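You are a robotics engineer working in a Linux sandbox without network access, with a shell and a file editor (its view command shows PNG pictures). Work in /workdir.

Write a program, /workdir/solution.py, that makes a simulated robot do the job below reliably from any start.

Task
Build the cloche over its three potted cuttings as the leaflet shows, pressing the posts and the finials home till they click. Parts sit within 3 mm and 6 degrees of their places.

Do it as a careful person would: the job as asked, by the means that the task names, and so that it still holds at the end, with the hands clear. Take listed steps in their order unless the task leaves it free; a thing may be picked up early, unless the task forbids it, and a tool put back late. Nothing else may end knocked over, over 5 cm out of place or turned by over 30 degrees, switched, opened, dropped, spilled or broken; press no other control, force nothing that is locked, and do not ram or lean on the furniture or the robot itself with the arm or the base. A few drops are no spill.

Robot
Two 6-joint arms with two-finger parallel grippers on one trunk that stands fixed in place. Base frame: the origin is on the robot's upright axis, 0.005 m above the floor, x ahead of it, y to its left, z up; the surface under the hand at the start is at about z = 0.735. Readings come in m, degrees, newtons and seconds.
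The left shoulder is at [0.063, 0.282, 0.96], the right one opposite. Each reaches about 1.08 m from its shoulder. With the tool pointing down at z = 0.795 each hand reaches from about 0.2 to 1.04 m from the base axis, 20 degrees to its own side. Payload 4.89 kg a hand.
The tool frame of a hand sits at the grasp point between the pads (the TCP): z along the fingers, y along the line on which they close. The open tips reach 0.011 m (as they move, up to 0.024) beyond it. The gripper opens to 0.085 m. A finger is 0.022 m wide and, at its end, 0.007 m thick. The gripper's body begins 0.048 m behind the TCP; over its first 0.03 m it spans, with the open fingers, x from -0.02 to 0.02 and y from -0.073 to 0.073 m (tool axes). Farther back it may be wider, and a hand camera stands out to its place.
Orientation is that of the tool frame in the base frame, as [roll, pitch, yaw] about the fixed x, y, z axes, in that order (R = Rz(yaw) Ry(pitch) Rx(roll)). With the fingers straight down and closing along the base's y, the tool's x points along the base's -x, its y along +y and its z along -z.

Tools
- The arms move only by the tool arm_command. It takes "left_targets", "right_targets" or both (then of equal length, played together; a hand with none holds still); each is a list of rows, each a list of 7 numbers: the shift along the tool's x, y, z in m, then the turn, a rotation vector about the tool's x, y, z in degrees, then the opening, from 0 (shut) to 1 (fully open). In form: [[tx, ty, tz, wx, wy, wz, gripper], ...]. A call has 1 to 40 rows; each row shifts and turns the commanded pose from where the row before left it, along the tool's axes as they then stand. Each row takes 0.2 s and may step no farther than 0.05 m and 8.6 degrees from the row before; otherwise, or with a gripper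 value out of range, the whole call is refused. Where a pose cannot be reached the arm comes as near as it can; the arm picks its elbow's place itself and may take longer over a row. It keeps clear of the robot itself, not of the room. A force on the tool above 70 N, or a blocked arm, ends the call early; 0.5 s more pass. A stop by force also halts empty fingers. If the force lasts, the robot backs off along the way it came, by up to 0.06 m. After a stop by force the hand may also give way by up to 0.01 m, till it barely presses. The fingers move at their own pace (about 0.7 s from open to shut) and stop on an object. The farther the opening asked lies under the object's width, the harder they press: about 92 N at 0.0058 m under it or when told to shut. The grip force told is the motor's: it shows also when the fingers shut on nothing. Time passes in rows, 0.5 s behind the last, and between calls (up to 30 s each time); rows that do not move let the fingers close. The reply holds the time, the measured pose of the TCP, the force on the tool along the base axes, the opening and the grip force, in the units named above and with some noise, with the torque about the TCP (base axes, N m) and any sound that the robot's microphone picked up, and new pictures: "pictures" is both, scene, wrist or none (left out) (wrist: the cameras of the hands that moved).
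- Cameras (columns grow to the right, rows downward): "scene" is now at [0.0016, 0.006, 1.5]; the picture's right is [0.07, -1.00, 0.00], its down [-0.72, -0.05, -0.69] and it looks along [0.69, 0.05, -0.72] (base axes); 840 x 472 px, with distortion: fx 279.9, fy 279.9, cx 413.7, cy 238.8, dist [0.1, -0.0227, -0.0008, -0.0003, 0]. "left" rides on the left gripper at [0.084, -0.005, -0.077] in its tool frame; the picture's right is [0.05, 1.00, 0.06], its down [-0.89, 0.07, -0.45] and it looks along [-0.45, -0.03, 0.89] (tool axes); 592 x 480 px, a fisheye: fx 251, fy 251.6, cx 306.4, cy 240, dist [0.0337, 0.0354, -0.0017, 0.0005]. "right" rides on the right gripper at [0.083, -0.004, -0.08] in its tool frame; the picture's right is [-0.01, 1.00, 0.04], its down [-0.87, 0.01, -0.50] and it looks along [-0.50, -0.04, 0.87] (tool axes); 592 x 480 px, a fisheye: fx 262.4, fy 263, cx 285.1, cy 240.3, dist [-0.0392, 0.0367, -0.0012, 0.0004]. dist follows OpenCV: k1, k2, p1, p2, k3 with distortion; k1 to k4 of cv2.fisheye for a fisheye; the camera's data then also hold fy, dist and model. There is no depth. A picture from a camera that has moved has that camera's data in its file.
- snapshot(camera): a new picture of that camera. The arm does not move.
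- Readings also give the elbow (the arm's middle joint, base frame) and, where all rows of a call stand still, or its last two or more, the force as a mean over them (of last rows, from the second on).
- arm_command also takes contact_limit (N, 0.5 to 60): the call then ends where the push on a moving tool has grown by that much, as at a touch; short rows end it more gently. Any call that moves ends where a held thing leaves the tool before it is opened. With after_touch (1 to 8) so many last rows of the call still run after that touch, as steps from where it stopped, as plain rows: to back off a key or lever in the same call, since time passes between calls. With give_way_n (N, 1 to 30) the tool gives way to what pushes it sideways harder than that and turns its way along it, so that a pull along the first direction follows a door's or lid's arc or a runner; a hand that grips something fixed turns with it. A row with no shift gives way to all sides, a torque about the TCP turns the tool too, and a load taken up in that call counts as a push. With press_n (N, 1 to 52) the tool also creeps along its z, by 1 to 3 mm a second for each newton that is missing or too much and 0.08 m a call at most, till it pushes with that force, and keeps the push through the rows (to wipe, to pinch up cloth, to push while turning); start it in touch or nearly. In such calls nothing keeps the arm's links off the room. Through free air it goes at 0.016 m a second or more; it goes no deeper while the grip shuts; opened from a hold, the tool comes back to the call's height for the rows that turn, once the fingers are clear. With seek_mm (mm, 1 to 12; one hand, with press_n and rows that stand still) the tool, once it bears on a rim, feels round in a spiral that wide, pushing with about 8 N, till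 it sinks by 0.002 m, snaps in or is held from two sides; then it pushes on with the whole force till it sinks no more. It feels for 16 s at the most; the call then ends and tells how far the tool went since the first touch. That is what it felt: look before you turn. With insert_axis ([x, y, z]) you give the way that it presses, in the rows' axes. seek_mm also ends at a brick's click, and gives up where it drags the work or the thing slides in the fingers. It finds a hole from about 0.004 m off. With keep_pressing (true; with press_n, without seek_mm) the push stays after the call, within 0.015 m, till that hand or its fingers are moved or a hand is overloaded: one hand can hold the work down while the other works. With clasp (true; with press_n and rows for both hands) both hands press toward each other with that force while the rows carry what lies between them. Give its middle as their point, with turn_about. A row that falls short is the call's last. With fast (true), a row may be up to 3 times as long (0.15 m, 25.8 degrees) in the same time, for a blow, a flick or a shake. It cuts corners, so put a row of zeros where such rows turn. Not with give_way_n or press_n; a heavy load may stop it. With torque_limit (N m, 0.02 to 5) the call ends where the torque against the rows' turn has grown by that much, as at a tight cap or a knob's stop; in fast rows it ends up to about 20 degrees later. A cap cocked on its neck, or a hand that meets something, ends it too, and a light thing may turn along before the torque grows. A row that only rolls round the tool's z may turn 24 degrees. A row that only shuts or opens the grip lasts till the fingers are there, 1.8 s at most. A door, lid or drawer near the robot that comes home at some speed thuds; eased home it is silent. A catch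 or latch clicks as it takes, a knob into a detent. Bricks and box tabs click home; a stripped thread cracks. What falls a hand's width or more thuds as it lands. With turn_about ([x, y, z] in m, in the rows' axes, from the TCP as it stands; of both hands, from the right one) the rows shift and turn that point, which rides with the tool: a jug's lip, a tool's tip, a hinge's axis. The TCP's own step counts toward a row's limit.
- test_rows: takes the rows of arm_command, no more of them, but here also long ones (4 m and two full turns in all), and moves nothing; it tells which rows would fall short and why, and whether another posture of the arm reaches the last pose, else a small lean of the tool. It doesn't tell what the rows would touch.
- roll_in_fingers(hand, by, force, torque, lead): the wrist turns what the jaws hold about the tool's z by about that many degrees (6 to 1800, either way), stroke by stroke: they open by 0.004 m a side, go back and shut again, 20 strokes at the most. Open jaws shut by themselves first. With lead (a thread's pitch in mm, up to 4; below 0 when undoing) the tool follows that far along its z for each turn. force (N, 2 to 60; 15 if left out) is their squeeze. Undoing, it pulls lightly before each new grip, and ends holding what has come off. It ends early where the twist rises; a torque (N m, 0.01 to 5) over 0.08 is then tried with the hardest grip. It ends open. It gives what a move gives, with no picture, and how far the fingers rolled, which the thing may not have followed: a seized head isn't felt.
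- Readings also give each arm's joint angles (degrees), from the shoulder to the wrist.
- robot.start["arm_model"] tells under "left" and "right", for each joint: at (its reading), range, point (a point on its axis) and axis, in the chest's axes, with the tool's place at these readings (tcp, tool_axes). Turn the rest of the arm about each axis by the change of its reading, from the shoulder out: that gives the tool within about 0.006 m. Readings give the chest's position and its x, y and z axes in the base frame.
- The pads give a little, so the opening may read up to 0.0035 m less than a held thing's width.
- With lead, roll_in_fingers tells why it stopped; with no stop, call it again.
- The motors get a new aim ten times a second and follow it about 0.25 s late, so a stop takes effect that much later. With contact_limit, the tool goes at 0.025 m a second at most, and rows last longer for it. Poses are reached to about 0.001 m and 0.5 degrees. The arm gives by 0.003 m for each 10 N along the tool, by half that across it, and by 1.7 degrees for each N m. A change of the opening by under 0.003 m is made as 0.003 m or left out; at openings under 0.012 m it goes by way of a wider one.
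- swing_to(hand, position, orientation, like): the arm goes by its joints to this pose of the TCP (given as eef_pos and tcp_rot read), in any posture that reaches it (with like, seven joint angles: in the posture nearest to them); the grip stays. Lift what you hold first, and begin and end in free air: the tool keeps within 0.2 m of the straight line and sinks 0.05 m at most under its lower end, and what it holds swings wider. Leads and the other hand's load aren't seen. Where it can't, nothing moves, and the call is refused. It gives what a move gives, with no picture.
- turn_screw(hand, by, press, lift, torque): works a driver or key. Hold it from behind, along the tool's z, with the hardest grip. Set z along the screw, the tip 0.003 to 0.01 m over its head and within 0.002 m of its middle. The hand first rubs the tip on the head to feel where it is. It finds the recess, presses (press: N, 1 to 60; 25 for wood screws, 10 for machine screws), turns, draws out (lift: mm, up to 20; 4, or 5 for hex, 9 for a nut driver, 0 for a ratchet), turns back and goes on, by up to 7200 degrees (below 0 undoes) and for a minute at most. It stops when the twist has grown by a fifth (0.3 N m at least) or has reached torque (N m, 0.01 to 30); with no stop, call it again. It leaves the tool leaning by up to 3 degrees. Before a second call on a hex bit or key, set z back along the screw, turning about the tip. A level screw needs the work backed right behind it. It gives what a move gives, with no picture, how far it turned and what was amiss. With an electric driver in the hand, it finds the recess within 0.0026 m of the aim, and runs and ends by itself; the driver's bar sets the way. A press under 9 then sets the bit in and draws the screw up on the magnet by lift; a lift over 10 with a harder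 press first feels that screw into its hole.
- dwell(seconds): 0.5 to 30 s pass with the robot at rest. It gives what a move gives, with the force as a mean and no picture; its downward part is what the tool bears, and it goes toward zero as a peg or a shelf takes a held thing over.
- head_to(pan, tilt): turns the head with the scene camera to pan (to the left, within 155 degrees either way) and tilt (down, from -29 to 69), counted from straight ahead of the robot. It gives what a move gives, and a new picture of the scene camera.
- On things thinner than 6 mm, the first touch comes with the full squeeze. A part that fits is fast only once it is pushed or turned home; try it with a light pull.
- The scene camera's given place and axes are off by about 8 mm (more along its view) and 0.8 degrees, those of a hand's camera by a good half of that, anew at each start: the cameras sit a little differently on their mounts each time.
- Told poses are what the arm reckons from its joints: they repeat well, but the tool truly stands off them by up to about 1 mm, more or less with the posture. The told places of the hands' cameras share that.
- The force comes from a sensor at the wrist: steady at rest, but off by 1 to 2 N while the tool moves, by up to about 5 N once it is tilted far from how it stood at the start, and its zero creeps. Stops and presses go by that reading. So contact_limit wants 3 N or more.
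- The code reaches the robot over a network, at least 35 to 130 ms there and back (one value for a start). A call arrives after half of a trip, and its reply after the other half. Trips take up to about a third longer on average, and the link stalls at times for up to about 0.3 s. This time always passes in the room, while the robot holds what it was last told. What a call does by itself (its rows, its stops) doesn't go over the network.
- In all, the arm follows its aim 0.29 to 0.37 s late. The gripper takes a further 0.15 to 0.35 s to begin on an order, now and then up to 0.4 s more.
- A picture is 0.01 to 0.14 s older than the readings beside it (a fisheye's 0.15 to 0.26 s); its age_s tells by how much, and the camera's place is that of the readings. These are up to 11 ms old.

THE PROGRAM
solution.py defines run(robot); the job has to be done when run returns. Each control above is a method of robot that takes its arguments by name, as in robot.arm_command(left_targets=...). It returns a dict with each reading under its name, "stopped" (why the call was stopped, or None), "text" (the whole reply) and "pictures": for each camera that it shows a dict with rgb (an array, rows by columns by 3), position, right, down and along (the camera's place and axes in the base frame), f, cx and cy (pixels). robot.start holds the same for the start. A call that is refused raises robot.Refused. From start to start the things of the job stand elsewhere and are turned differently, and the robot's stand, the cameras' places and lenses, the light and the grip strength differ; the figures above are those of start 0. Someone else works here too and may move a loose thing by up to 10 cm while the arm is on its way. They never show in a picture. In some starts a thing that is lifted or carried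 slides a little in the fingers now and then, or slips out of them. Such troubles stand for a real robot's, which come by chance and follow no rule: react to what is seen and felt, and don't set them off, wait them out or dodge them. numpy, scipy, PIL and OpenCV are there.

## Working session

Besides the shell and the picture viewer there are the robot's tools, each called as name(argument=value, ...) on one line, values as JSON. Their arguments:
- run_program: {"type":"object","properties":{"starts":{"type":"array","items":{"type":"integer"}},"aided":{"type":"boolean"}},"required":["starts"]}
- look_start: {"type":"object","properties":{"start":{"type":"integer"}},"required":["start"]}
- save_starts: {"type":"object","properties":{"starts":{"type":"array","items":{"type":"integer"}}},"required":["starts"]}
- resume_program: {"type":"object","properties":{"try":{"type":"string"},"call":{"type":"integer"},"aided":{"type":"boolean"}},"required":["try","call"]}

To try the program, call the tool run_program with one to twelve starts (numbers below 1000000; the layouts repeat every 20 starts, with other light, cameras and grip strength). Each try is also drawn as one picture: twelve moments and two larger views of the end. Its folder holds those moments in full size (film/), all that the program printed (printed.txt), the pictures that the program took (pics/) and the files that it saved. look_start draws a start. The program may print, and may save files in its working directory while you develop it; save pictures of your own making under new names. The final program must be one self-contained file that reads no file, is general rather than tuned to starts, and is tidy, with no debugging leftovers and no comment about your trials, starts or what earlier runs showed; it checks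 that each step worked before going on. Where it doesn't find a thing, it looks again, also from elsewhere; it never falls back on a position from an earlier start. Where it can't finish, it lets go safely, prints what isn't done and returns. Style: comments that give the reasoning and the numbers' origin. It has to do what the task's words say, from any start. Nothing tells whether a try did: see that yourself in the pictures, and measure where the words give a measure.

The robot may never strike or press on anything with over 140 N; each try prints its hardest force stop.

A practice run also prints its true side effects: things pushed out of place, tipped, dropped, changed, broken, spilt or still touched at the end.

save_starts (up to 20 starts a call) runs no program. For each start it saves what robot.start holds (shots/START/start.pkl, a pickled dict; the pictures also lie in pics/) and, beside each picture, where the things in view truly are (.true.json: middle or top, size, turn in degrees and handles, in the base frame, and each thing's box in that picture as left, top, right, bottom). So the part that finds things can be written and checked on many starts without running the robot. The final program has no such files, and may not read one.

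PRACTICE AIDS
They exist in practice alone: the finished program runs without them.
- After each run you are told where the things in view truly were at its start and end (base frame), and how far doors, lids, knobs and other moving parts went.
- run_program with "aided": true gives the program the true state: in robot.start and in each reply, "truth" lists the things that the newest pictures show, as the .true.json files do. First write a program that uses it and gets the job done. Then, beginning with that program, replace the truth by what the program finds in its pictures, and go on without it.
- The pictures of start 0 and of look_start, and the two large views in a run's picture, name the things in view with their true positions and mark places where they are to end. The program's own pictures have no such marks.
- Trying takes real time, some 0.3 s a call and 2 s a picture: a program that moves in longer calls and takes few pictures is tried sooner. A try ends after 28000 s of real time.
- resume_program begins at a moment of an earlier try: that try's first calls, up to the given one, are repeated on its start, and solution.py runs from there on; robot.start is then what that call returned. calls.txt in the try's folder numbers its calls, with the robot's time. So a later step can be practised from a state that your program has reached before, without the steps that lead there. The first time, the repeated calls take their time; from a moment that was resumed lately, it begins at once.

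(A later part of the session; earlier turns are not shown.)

View /workdir/runs/035_start173/film.png

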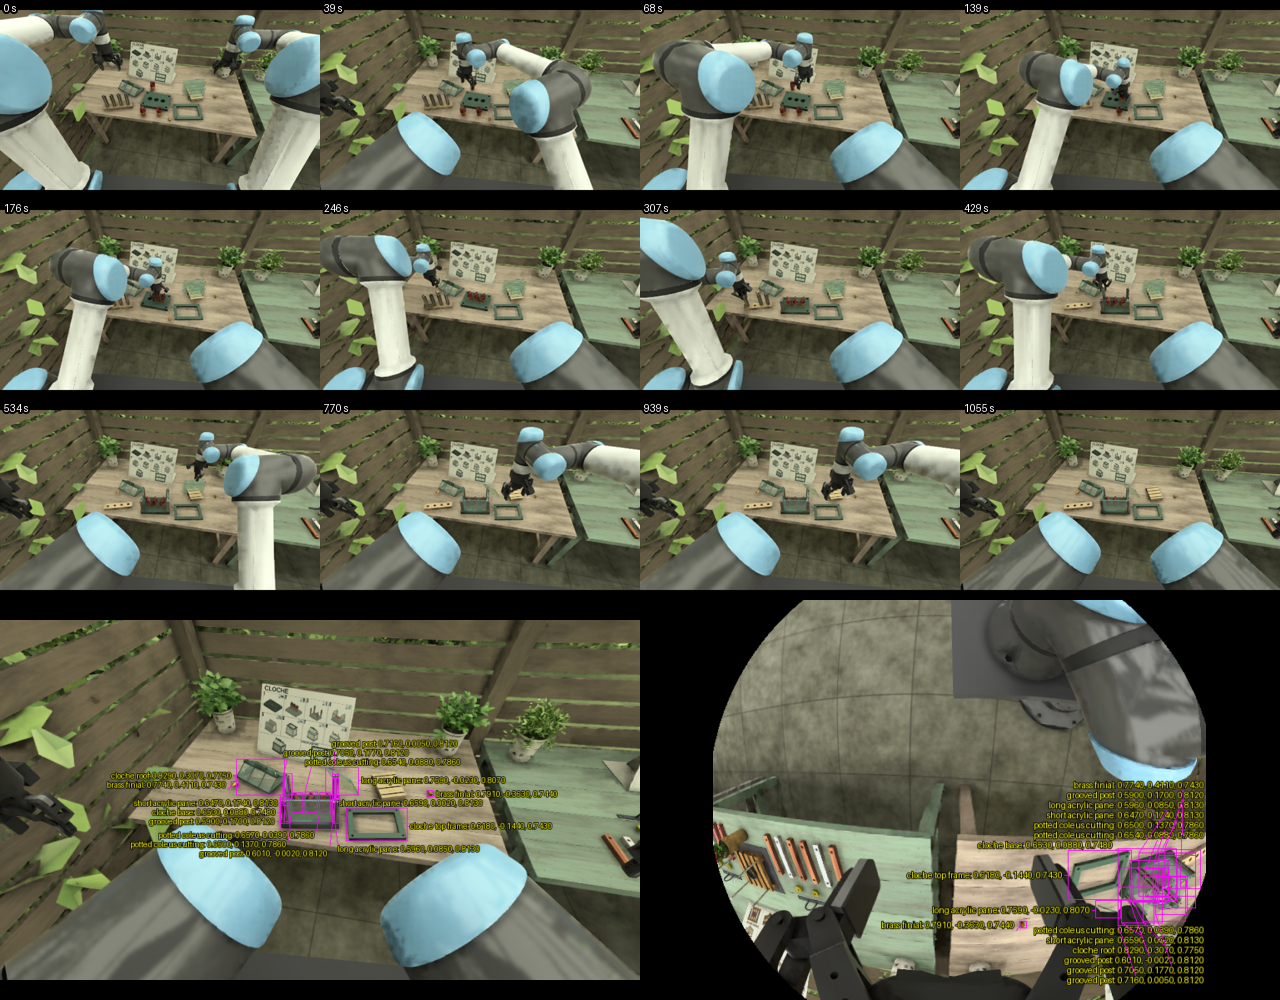

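```bash
cd /workdir && ls runs/035_start173 runs/035_start173/film; ls runs/035_start173/pics | wc -l; grep -n "left the tool" runs/035_start173/calls.txt | head; sed -n 520,1150p solution.py
```

```text
runs/035_start173:
calls.txt
film
film.png
pics
printed.txt
solution.py

runs/035_start173/film:
00_0s.png
01_39s.png
02_68s.png
03_139s.png
04_176s.png
05_246s.png
06_307s.png
07_429s.png
08_534s.png
09_770s.png
10_939s.png
11_1055s.png
264
        if not self.is_upright():
            return kind.lying_grips(range(-45, 31, 15), (0.04, 0.06, 0.08, 0.1, 0.115))
        # At 40 degrees the pads' lower corner dips by 7 mm.
        leaning = grips_at(10, 24, (20, 40)) if self.name == "finial" else []
        return kind.grips + [way @ grip for way in kind.turns for grip in leaning]

    def middle(self):
        return apply(self.pose, UP * self.kind.height / 2)

    def corners(self):
        return apply(self.pose, self.kind.corners)

    def clearance(self, centres, radii):
        """The least gap between this part and some balls."""
        points = apply(inv(self.pose), centres)
        return min((solid.distance(points) - radii).min() for solid in self.kind.solids)


# ---------------------------------------------------------------------------
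# Seeing: the parts' edges are fitted to those in the hands' pictures
# ---------------------------------------------------------------------------

PROFILE_STEP = 0.5      # pixels between the samples across an edge
FAINT_EDGE = 0.06       # a step in colour of this share of the brightness counts half


def nudge(amounts):
    """The small move by these three shifts in mm and three turns in degrees."""
    return shift(*np.multiply(amounts[:3], MM)) @ turn(*amounts[3:])


def gripper_solids(opening):
    """What the camera sees of its own gripper, in the tool's frame and a little too large."""
    half, tip = opening / 2 / MM, tip_reach(opening) / MM
    shapes = [block(78, 100, -130, -56)]
    for s in (-1, 1):
        shapes += [block(24, 9, tip - 40, tip + 1, y=s * (half + 4.7)),
                   block(17, 11, tip - 50, tip - 4, y=s * (half + 13)),
                   block(42, 32, tip - 52, tip - 36, y=s * (half + 17))
                   + block(42, 70, -75, -50, y=s * 42)]
    return [Solid("gripper", np.array(shape) * MM) for shape in shapes]


class View:
    """A picture from a hand's fisheye camera."""

    def __init__(self, picture, hand):
        self.hand, self.tool, self.gripper = hand, hand.pose, gripper_solids(hand.width)
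        axes = np.column_stack([picture["right"], picture["down"], picture["along"]])
        self.told = make_pose(picture["position"], Rotation.from_matrix(axes).as_matrix())
        self.focal = np.array([picture["f"], picture["fy"]])
        self.centre = np.array([picture["cx"], picture["cy"]])
        self.distortion = np.r_[1, picture["dist"]][::-1]
        self.rgb = np.asarray(picture["rgb"], np.float32)

    @property
    def pose(self):
        return self.told @ nudge(self.hand.mount)

    def project(self, points):
        seen = apply(inv(self.pose), points)
        aside = norm(seen[..., :2], axis=-1, keepdims=True) + 1e-12
        angle = np.arctan2(aside, seen[..., 2:])
        spread = angle * np.polyval(self.distortion, angle ** 2)
        return self.centre + self.focal * seen[..., :2] / aside * spread

    def shows(self, points, parts=()):
        """Which of these points are in the lens's circle, behind neither the gripper nor a part."""
        pixels = self.project(points)
        size = np.array(self.rgb.shape[1::-1])
        shown = np.all((pixels > 3) & (pixels < size - 4), 1)
        shown &= norm(pixels - size / 2, axis=1) < 0.47 * size[0]
        for pose, solids in [(self.tool, self.gripper)] + [(p.pose, p.kind.solids) for p in parts]:
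            eye, local = apply(inv(pose), self.pose[:3, 3]), apply(inv(pose), points)
            for solid in solids:
                if solid.stuff != "acrylic":
                    shown[shown] = ~solid.hides(eye, local[shown])
        return shown


def ramp(value, low, high):
    return np.clip((value - low) / (high - low), 0, 1)


def sample(image, pixels):
    return cv2.remap(image, pixels.astype(np.float32), None, cv2.INTER_LINEAR,
                     borderMode=cv2.BORDER_REPLICATE)


class Outline:
    """The edges that a part should show in a view, and what the picture has across each."""

    def __init__(self, view, part, parts, reach):
        self.view = view
        points, along, left, right = part.kind.edges.transpose(1, 0, 2)
        gaze = unit(points - apply(inv(part.pose), view.pose[:3, 3]))
        facing = (left * gaze).sum(1) < 0, (right * gaze).sum(1) < 0
        bend = (left * right).sum(1)
        # The facets of a round side meet at a flat angle; they show only against the background.
        rounded = (bend > 0.7) & (bend < 0.9999)
        keep = np.where(rounded, facing[0] ^ facing[1], facing[0] | facing[1])
        keep &= abs((along * gaze).sum(1)) < 0.985
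        just_outside = points + (left + right) * 0.15 * MM
        keep[keep] = view.shows(apply(part.pose, just_outside[keep]), parts)
        self.points = apply(part.pose, points[keep])
        self.pixels = view.project(self.points)
        tangents = unit(view.project(apply(part.pose, (points + along * MM)[keep])) - self.pixels)
        self.normals = tangents[:, ::-1] * [1, -1]
        self.offsets = np.arange(-reach, reach + PROFILE_STEP / 2, PROFILE_STEP)
        self.steps = np.zeros((len(self.points), len(self.offsets)))
        if keep.any():
            across = self.pixels[:, None] + self.offsets[:, None] * self.normals[:, None]
            colours = np.mean([sample(view.rgb, across + t * tangents[:, None])
                               for t in (-1.5, -0.5, 0.5, 1.5)], 0)
            slope = ndimage.gaussian_filter1d(colours, 1.1, 1, order=1, mode="nearest")
            # A change of hue tells a part from its shadow, so it counts double.
            slope = (2 * slope - slope.mean(2, keepdims=True)) / PROFILE_STEP
            self.steps = norm(slope, axis=2) / (colours.mean((1, 2))[:, None] + 20)

    def peaks(self):
        """The strength (0 to 1) of the picture's edges along each profile, and their places."""
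        before, here, after = (np.roll(self.steps, k, 1) for k in (1, 0, -1))
        is_peak = (here > before) & (here >= after)
        is_peak[:, [0, 1, -2, -1]] = False
        between = (after - before) / np.where(is_peak, 4 * here - 2 * before - 2 * after, np.inf)
        return (is_peak * here ** 2 / (here ** 2 + FAINT_EDGE ** 2),
                self.offsets + between * PROFILE_STEP)

    def match(self, expected, within):
        """The picture's edge nearest to each expected place, and how far it can be trusted."""
        strengths, places = self.peaks()
        trust = strengths * np.exp(-0.5 * ((places.T - expected).T / within) ** 2)
        best = np.arange(len(trust)), trust.argmax(1)
        return places[best], trust[best]

    def moved(self, move):
        """By how many pixels each edge moves across itself when the part is moved so."""
        return ((self.view.project(apply(move, self.points)) - self.pixels) * self.normals).sum(1)


def shares(slopes):
    """Weights that give a few edges across a part as much say as the many along it."""
    ways = unit(slopes)
    spread = ways.T @ ways / max(len(ways), 1) + 0.04 * np.eye(ways.shape[1])
    leverage = ((ways @ inv(spread)) * ways).sum(1)
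    return leverage / (leverage.sum() + 1e-9)


def search(strengths, slopes):
    """The move within -1..1 on each axis that lays the most edges on strong ones.

    slopes tells how many pixels each edge moves for each axis. Random moves are tried
    on blurred profiles, then ever closer round the best ones on ever sharper profiles.
    """
    random = np.random.default_rng(0)
    rows, weights = np.arange(len(slopes)), shares(slopes)
    best, spread = np.zeros((1, slopes.shape[1])), 1.0
    sweep = np.sqrt((slopes ** 2).sum(1) @ weights)
    for keep in (60, 30, 10, 1):
        blur = max(0.6, sweep * spread / 14) / PROFILE_STEP
        bell = -0.5 * (np.arange(-int(3 * blur), int(3 * blur) + 1) / blur) ** 2
        field = np.exp(ndimage.grey_dilation(np.log(strengths + 1e-6), structure=bell[None]))
        tries = best[random.integers(len(best), size=2500)]
        tries = np.vstack([best, tries + random.uniform(-spread, spread, tries.shape)]).clip(-1, 1)
        columns = np.rint(tries @ slopes.T / PROFILE_STEP + field.shape[1] // 2).astype(int)
        scores = field[rows, columns.clip(0, field.shape[1] - 1)] @ weights
        scores -= 0.02 * (tries ** 2).sum(1)    # of equally good moves, the smallest wins
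        best, spread = tries[np.argsort(-scores)[:keep]], spread / 3
    return best[0]


def landmarks(part, parts):
    """What a part is known by: itself and its load, or the frame or roof that covers them."""
    load = [other for other in parts if other.carrier is part]
    covers = [other for name in COVERS for other in load if other.name == name]
    return covers[:1] or [part] + load


def outlines_of(part, views, parts, reach):
    return [Outline(view, piece, parts, reach)
            for view in views for piece in landmarks(part, parts)]


def overlap(finial, views, parts):
    """How well a finial's silhouette meets the yellow in the pictures, from 0 to 1."""
    middle, both, either = finial.middle(), 0.0, 1.0
    for view in views:
        eye = view.pose[:3, 3]
        across = np.linalg.svd([middle - eye])[2][1:]
        points = middle + np.mgrid[-26:27, -26:27].reshape(2, -1).T @ across * MM
        points = points[view.shows(points, [part for part in parts if part is not finial])]
        if len(points):
            logs = np.log(sample(view.rgb, view.project(points)[None])[0] + 4)
            yellow = logs[:, 1] - logs[:, 2] - np.median(logs[:, 1] - logs[:, 2])
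            full = np.clip(np.percentile(yellow, 93), 0.15, 0.4)    # it fills a tenth of the window
            yellow = ramp(yellow, 0.4 * full, full)
            behind = apply(inv(finial.pose), np.vstack([eye, 2 * points - eye]))
            covered = finial.kind.solids[0].hides(behind[0], behind[1:])
            both += np.minimum(yellow, covered).sum()
            either += np.maximum(yellow, covered).sum()
    return both / either


def agreement(part, views, parts):
    """How well a part suits the pictures where it is thought to be, from 0 to 1."""
    outlines = outlines_of(part, views, parts, 4)
    trust = np.concatenate([o.match(0, 0.7)[1] for o in outlines])
    slopes = np.vstack([np.column_stack([o.moved(shift(*step)) for step in MM * np.eye(3)])
                        for o in outlines])
    by_edges = trust @ shares(slopes) * len(trust) / (len(trust) + 3)
    # The highlights on brass are sharper than its outline, so edges alone may get it reversed.
    return (by_edges + 2 * overlap(part, views, parts)) / 3 if part.name == "finial" else by_edges


def fit(part, views, parts, spans, pivot=None):
    """Moves a part so that its edges meet the pictures'; returns their agreement.

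    spans: how far it may be off, as for nudge, in the frame of the pivot (by default the
    level frame at the part's middle). parts: all that may hide it, itself included.
    """
    pivot = shift(*part.middle()) if pivot is None else pivot
    axes = np.diag(spans)[np.flatnonzero(spans)]
    amounts = np.zeros(len(axes))

    def move(step):
        return pivot @ nudge((amounts + step) @ axes) @ inv(pivot @ nudge(amounts @ axes))

    for reach, share in ((50, 1.0), (14, 0.25), (4, 0), (4, 0)):
        outlines = outlines_of(part, views, parts, reach)
        slopes = np.vstack([np.column_stack([o.moved(move(step)) / 0.01
                                             for step in 0.01 * np.eye(len(axes))])
                            for o in outlines])
        if len(slopes) < 8:
            return 0.0
        step = np.zeros(len(axes))
        if share:
            every = len(slopes) // 700 + 1
            strengths = np.vstack([o.peaks()[0] for o in outlines])
            step = share * search(strengths[::every], share * slopes[::every])
        else:
            for within in (1.0, 0.7, 0.7):
                places, trust = np.hstack([o.match(o.moved(move(step)), within) for o in outlines])
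                # Neighbouring samples err alike, so together they count as a dozen
                # measurements of 0.3 pixels each, against the spans as two sigmas.
                weighted = slopes.T * trust * 12 / 0.3 ** 2 / len(trust)
                step = np.linalg.solve(weighted @ slopes + 4 * np.eye(len(axes)),
                                       weighted @ places - 4 * amounts)
        part.put(move(step) @ part.pose, part.carrier)
        amounts = amounts + step
    return agreement(part, views, parts)


def calibrate(base, close_views, far_views, hands):
    """Finds the cameras' mounts and the base's pose together; returns the base's true scale.

    The close views look at the base from all round, so that an error of a mount moves it
    another way in each of them, while an error of its own pose moves it the same way.
    The far views then tell a larger base from a nearer camera.
    """
    start, matches = base.pose, []
    for view in close_views:
        fit(base, [view], [base], (14, 14, 16, 0, 0, 4))
        outline = Outline(view, base, [base], 4)
        matches.append((outline, inv(base.pose), *outline.match(0, 1.5)))
        base.put(start)

    def set_up(x):
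        for hand, mount in zip(hands, x[5:].reshape(-1, 6)):
            hand.mount = mount
        base.put(start @ nudge([*x[:3], 0, 0, x[3]]))
        return base.pose @ np.diag([*[1 + x[4] / 100] * 3, 1])

    def misses(x):
        scaled = set_up(x)
        # The mounts are off by some 4 mm and half a degree.
        return np.concatenate([(outline.moved(scaled @ back) - places) * np.sqrt(trust)
                               for outline, back, places, trust in matches]
                              + [x[5:] / np.tile([4, 4, 4, 0.5, 0.5, 0.5], len(hands))])

    x = np.zeros(5 + 6 * len(hands))
    for within in (2.0, 1.2, 0.8, 0.6, 0.6):
        x = least_squares(misses, x, loss="soft_l1", f_scale=0.4).x
        scaled, back = set_up(x), inv(base.pose)
        matches = [(outline, back, *outline.match(outline.moved(scaled @ back), within))
                   for outline in outlines_of(base, close_views + far_views, [base], 10)]
    return 1 + x[4] / 100


# ---------------------------------------------------------------------------
# Finding the parts on the table, roughly
# ---------------------------------------------------------------------------

CELL = 2.5 * MM
PLAN_X, PLAN_Y = np.arange(0.25, 1.15, CELL), np.arange(-0.75, 0.75, CELL)


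def plan_points(height, every=1):
    x, y = np.meshgrid(PLAN_X[::every], PLAN_Y[::every])
    return np.dstack([x, y, np.full_like(x, height)])


def signs(view, table):
    """For each kind of surface, how much each pixel looks like it, from 0 to 1.

    Colours are taken as logarithms against the table's, which cancels the light's and the
    camera's cast. So measured, red over green is -0.25 for the paint and the panes' edges,
< truncated lines 329-376 >
...igns = [signs(view, table) for view in views]
        # The fence and the hedge have specks of every colour, but no table round them.
        self.on_table = ndimage.gaussian_filter(self.layer("table", 0), 0.03 / CELL) ** 2

    def layer(self, surface, height):
        """The signs of a surface at a height in mm: the views agree only on what is that high."""
        points = plan_points(self.table + height * self.size, 4)
        cells = np.dstack(np.meshgrid(np.arange(len(PLAN_X)), np.arange(len(PLAN_Y)))) / 4
        total, weights = 0.0, 0.02
        for view, found in zip(self.views, self.signs):
            away = norm(points - view.pose[:3, 3], axis=2)
            shown = view.shows(points.reshape(-1, 3)).reshape(away.shape)
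            weight = sample((shown / (1 + (away / 0.35) ** 6)).astype(np.float32), cells)
            pixels = sample(view.project(points).astype(np.float32), cells)
            total, weights = total + weight * sample(found[surface], pixels), weights + weight
        return total / weights

    def uprights(self):
        """The signs of standing posts: grooves that show at all heights, or all but one."""
        return np.sort([self.layer("groove", z) for z in (40, 60, 80, 100)], 0)[:2].mean(0)

    def stencil(self, shapes, yaw):
        """A filter that adds up the means over some (weight, outline in mm) shapes."""
        half = int(max(abs(np.array(shape)[:, :2]).sum(1).max() for _, shape in shapes)
                   * self.size / CELL) + 1
        stencil = np.zeros((2 * half + 1,) * 2, np.float32)
        for weight, shape in shapes:
            corners = apply(turn(z=yaw), shape)[:, :2] * self.size / CELL + half
            fine = np.zeros((4 * len(stencil),) * 2, np.float32)
            cv2.fillConvexPoly(fine, cv2.convexHull(np.rint(4 * corners + 1.5).astype(np.int32)), 1)
            stencil += weight * 16 / fine.sum() * cv2.resize(fine, stencil.shape,
                                                             interpolation=cv2.INTER_AREA)
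        return stencil

    def matches(self, layers, yaws=(0,), count=4, apart=0.03):
        """The poses on the table that suit some (layer, shapes) pairs best."""
        scores, angles = np.full(layers[0][0].shape, -np.inf), np.zeros(layers[0][0].shape)
        for yaw in yaws:
            score = sum(cv2.filter2D(layer, -1, self.stencil(shapes, yaw))
                        for layer, shapes in layers)
            angles[score > scores], scores = yaw, np.maximum(score, scores)
        points, found, least = plan_points(self.table), [], max(0.02, scores.max() / 8)
        while len(found) < count and scores.max() > least:
            cell = np.unravel_index(scores.argmax(), scores.shape)
            found.append(shift(*points[cell]) @ turn(z=angles[cell]))
            scores[norm(points - points[cell], axis=2) < apart] = -np.inf
        return found

    def candidates(self, part, pieces):
        """The places on the table where these landmarks of a part show, the clearest first."""
        def patch(length, width, x=0.0, y=0.0):
            return block(length, width, 0, 0, x, y)

        def contrast(length, width, margin, weight=1.0, place=(0, 0)):
            """The mean over a rectangle less the mean over a margin round it."""
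            inner, outer = length * width, (length + 2 * margin) * (width + 2 * margin)
            weight *= outer / (outer - inner)
            return [(weight, patch(length, width, *place)),
                    (-weight, patch(length + 2 * margin, width + 2 * margin, *place))]

        name, yaws = pieces[0].name, range(0, 180, 4)
        foot = (pieces[0].pose[2, 3] - part.pose[2, 3]) / self.size
        slots = [(piece.name, piece.local[:2, 3] / self.size) for piece in pieces[1:]]
        if name == "base":
            shapes = contrast(BASE_LENGTH, BASE_WIDTH, 20)
            return self.matches([(self.layer("paint", BASE_TOP), shapes)], yaws, apart=0.1)
        if name == "frame":
            shapes = contrast(151, 94, 21, -0.8) + contrast(192, 135, 20, 0.4)
            return self.matches([(self.layer("paint", foot + FRAME_HEIGHT), shapes)],
                                yaws, apart=0.1)
        if name == "roof":
            return self.matches([(self.layer("paint", foot + RIDGE_TOP), contrast(178, 17, 25)),
                                 (self.layer("paint", foot + 12), contrast(178, 122, 25, 0.5))],
                                yaws, count=10, apart=0.05)
        if name == "pot":
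            layers = [(self.layer("leaf", z), contrast(32, 32, 8, 0.5)) for z in (40, 60)]
            return self.matches(layers, count=8, apart=0.035)
        if name == "finial":
            layer = small_spots(self.layer("brass", 9)) * self.on_table
            return self.matches([(layer, contrast(22, 12, 10))], range(0, 180, 15), 6, apart=0.02)
        if name == "post":
            lying = self.matches([(self.layer("sky", POST_WIDTH), contrast(110, POST_WIDTH, 12))],
                                 yaws, count=3, apart=0.06)
            return ([place @ part.kind.lying for place in lying]
                    + self.matches([(self.uprights(), contrast(16, 16, 16))], count=6))
        if name == "post stand" and slots:
            shapes = [s for _, place in slots for s in contrast(16, 16, 16, 1 / len(slots), place)]
            return self.matches([(self.uprights(), shapes)], range(0, 360, 4), count=3)
        if name == "pane stand" and slots:
            layer = self.layer("acrylic", PANE_FLOOR + PANE_HEIGHT)
            shapes = [s for pane, place in slots
                      for s in contrast(PANE_LENGTHS[pane], 4, 12, 1 / len(slots), place)]
            return self.matches([(layer, shapes)], range(0, 360, 3), count=3)
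        return []


# ---------------------------------------------------------------------------
# Keeping track of the parts
# ---------------------------------------------------------------------------

SEEN = 0.42     # agreement: a part in its place gives 0.45 to 0.85, the bare table 0.15 to 0.35


class World:
    """Where the parts are, as far as the cameras and the hands have told."""

    def __init__(self, robot, hands):
        self.robot, self.hands = robot, hands
        self.table = 0.74       # to within 15 mm, till the base has been measured
        self.unpack(1.0)

    def unpack(self, scale):
        """Lists the kit at this scale, with nothing found yet."""
        self.scale, self.kit = scale, make_kit(scale)
        names = ["base", "post stand", "pane stand", "frame", "roof"] + 3 * ["pot"] + 2 * ["finial"]
        self.parts = [Part(self.kit[name], NOWHERE) for name in names]
        self.base, posts, panes = self.parts[:3]
        for slot, pane in zip(np.arange(4) - 1.5, np.repeat(list(PANE_LENGTHS), 2)):
            for name, place, stand in (("post", (slot * POST_PITCH, 0, POST_FLOOR), posts),
                                       (pane, (0, slot * PANE_PITCH, PANE_FLOOR), panes)):
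                local = shift(*np.multiply(place, scale * MM))
                self.parts.append(Part(self.kit[name], local, stand))

    def others(self, part=None):
        return [other for other in self.parts if other is not part and other.is_found()]

    def built(self):
        return [part for part in self.parts if part.carrier is self.base]

    def loose(self):
        return [part for part in self.others()
                if part.kind.seats and part.carrier not in (self.base, *self.hands)]

    def missing(self):
        return [part for part in self.parts if part.carrier is None and not part.is_found()]

    def load(self, hand):
        return next((part for part in self.parts if part.carrier is hand), None)

    def top_near(self, way, sweep):
        """The height of what stands near a way; at least a post's, as things may be moved."""
        corners = np.vstack([part.corners() for part in self.parts
                             if part.carrier not in self.hands])
        near = norm(corners[:, None, :2] - way, axis=2).min(1) < sweep + 0.1
        return corners[near, 2].max(initial=self.table + 0.14)

    def mark_out(self):
        """Notes the ground that the kit takes up: that much is surely table."""
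        corners = np.vstack([part.corners() for part in self.others()])[:, :2]
        self.borders, self.far_edge = ConvexHull(corners).equations, corners[:, 0].max()

    def beyond_ground(self, points):
        return (points[..., :2] @ self.borders[:, :2].T + self.borders[:, 2]).max()

    def free_places(self, part):
        """Places on the table with room all round."""
        places = plan_points(self.table + 0.01, 16).reshape(-1, 1, 3)
        return [shift(*place[0, :2], self.table) for place in places
                if self.beyond_ground(place) < -0.015 and self.is_vacant(place, part, 0.04)]

    def room(self, part, pose):
        """The gap round a part at this pose, to other things and to where the table may end."""
        points = apply(pose, part.kind.edges[:, 0])
        return min(0.035 - self.beyond_ground(points),
                   *(other.clearance(points, 0) for other in self.others(part)))

    # Looking ----------------------------------------------------------------

    def look(self, hand):
        return View(self.robot.snapshot(camera=hand.side)["pictures"][hand.side], hand)

    def is_vacant(self, points, part, margin):
        return all(other.clearance(points, margin) > 0 for other in self.others(part))

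    def variants(self, part, pose):
        """The ways in which a part may stand or lie at about this pose."""
        kind = part.kind
        if part.name == "post" and pose[2, 2] > 0.7:    # the stand's holes are round
            return [pose @ turn(z=yaw) for yaw in (0, -30, 30)]
        if part.name == "post":
            return [pose, pose @ shift(z=kind.height) @ turn(x=180)]
        if part.name == "finial" and pose[2, 3] < self.table + 0.02:
            place = shift(*Part(kind, pose).middle()[:2], self.table)
            return ([place, place @ shift(z=kind.height) @ turn(x=180)]
                    + [place @ turn(z=yaw) @ kind.lying for yaw in range(0, 360, 30)])
        return [pose]

    def askew(self, post, places):
        """A fallen post may also rest on something, wholly or with one end, or lean in a hole."""
        middle = shift(z=post.kind.height / 2)
        return ([shift(z=0.023) @ place for place in places]
                + [shift(z=0.013) @ place @ middle @ turn(y=slope) @ inv(middle)
                   for place in places if place[2, 2] < 0.7 for slope in (-12, 12)]
                + [shift(z=0.007) @ place @ turn(z=way) @ turn(x=16)
                   for place, _ in post.haunts if place[2, 2] > 0.7 for way in range(0, 360, 45)])

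    def best_fit(self, part, places, views, span):
        """Fits a part near each (pose, carrier) and leaves it at the best; tells if it was seen."""
        contents = [other for other in self.parts if other.carrier is part is not self.base]

        def state():
            return [(piece, piece.local, piece.carrier) for piece in [part] + contents]

        def restore(saved):
            for piece, local, carrier in saved:
                piece.local, piece.carrier = local, carrier

        best, start = SEEN, state()
        winner = start
        for place, carrier in places:
            near = sorted(views, key=lambda view: distance(view.tool, place))[:4]
            for pose in self.variants(part, place):
                restore(start)
                part.put(pose, carrier)
                is_round = len(part.kind.turns) > 4 and abs(pose[2, 2]) > 0.7
                # A fallen post may rest at any height and tilt; it takes several views to tell.
                askew = 8 * (part.is_fallen_post() and len(near) > 1)
                fit(part, near, self.others(), (span, span, *[askew] * 3, 0 if is_round else 16))
                for piece in contents:
                    self.locate(piece, near)
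                found = agreement(part, near, self.others())
                if found > best and (part.name != "finial"
                                     or self.is_vacant(part.corners(), part, -3 * MM)):
                    best, winner = found, state()
        restore(winner)
        return best > SEEN

    def locate(self, part, views):
        """Corrects a part's pose by these views; tells whether it is still there."""
        # In mm. What lies may have rolled, and a pane's top leans by up to 9 mm in the stand.
        span = 14 if not part.is_upright() else 11 if part.name in PANE_LENGTHS else 7
        return self.best_fit(part, [(part.pose, part.carrier)], views, span)

    def seek(self, part, plan):
        """Looks for a missing part where it was lost, and wherever the plan shows signs of it."""
        places = [place for place in plan.candidates(part, landmarks(part, self.parts))
                  if self.is_vacant([Part(part.kind, place).middle()], part, 5 * MM)]
        if part is self.base:
            places += [place @ turn(z=180) for place in places]
        if part.name == "post":
            places += self.askew(part, places)
        # A small outline fits any clutter, so for small parts the clearest colour goes first.
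        rounds = [[place] for place in places] if part.name in ("pot", "finial") else []
        for chosen in rounds or [places]:
            on_table = [(place, None) for place in chosen]
            if self.best_fit(part, part.haunts + on_table, plan.views, 9):
                self.locate(part, plan.views)
                break

    def take_stock(self, views):
        """Checks all that stands on the table, and seeks what is not surely where it was."""
        for part in self.others():
            if part.carrier is None and (part.name == "finial" or not self.locate(part, views)):
                part.put(NOWHERE)
        plan = Plan(views, self.table, self.scale)
        for part in self.missing():
            self.seek(part, plan)
        for part in self.loose():       # a falling post may have knocked another in the stand
            if part.name == "post" and not self.locate(part, views):
                part.haunts = [(part.pose, part.carrier)]
                self.seek(part, plan)

    def measure(self, views, overview):
        """Takes the cameras' mounts, the table's height and the kit's scale from the base.

        Tells whether that worked, which it does only if this is the base and it lay still.
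        """
        scale, pose = calibrate(self.base, views, overview, self.hands), self.base.pose
        self.unpack(scale)
        self.base.put(pose)
        if np.percentile([agreement(self.base, [view], [self.base]) for view in views], 20) > SEEN:
            self.table = pose[2, 3]
            return True
        for hand in self.hands:
            hand.mount = np.zeros(6)
        self.unpack(1.0)
        return False
```

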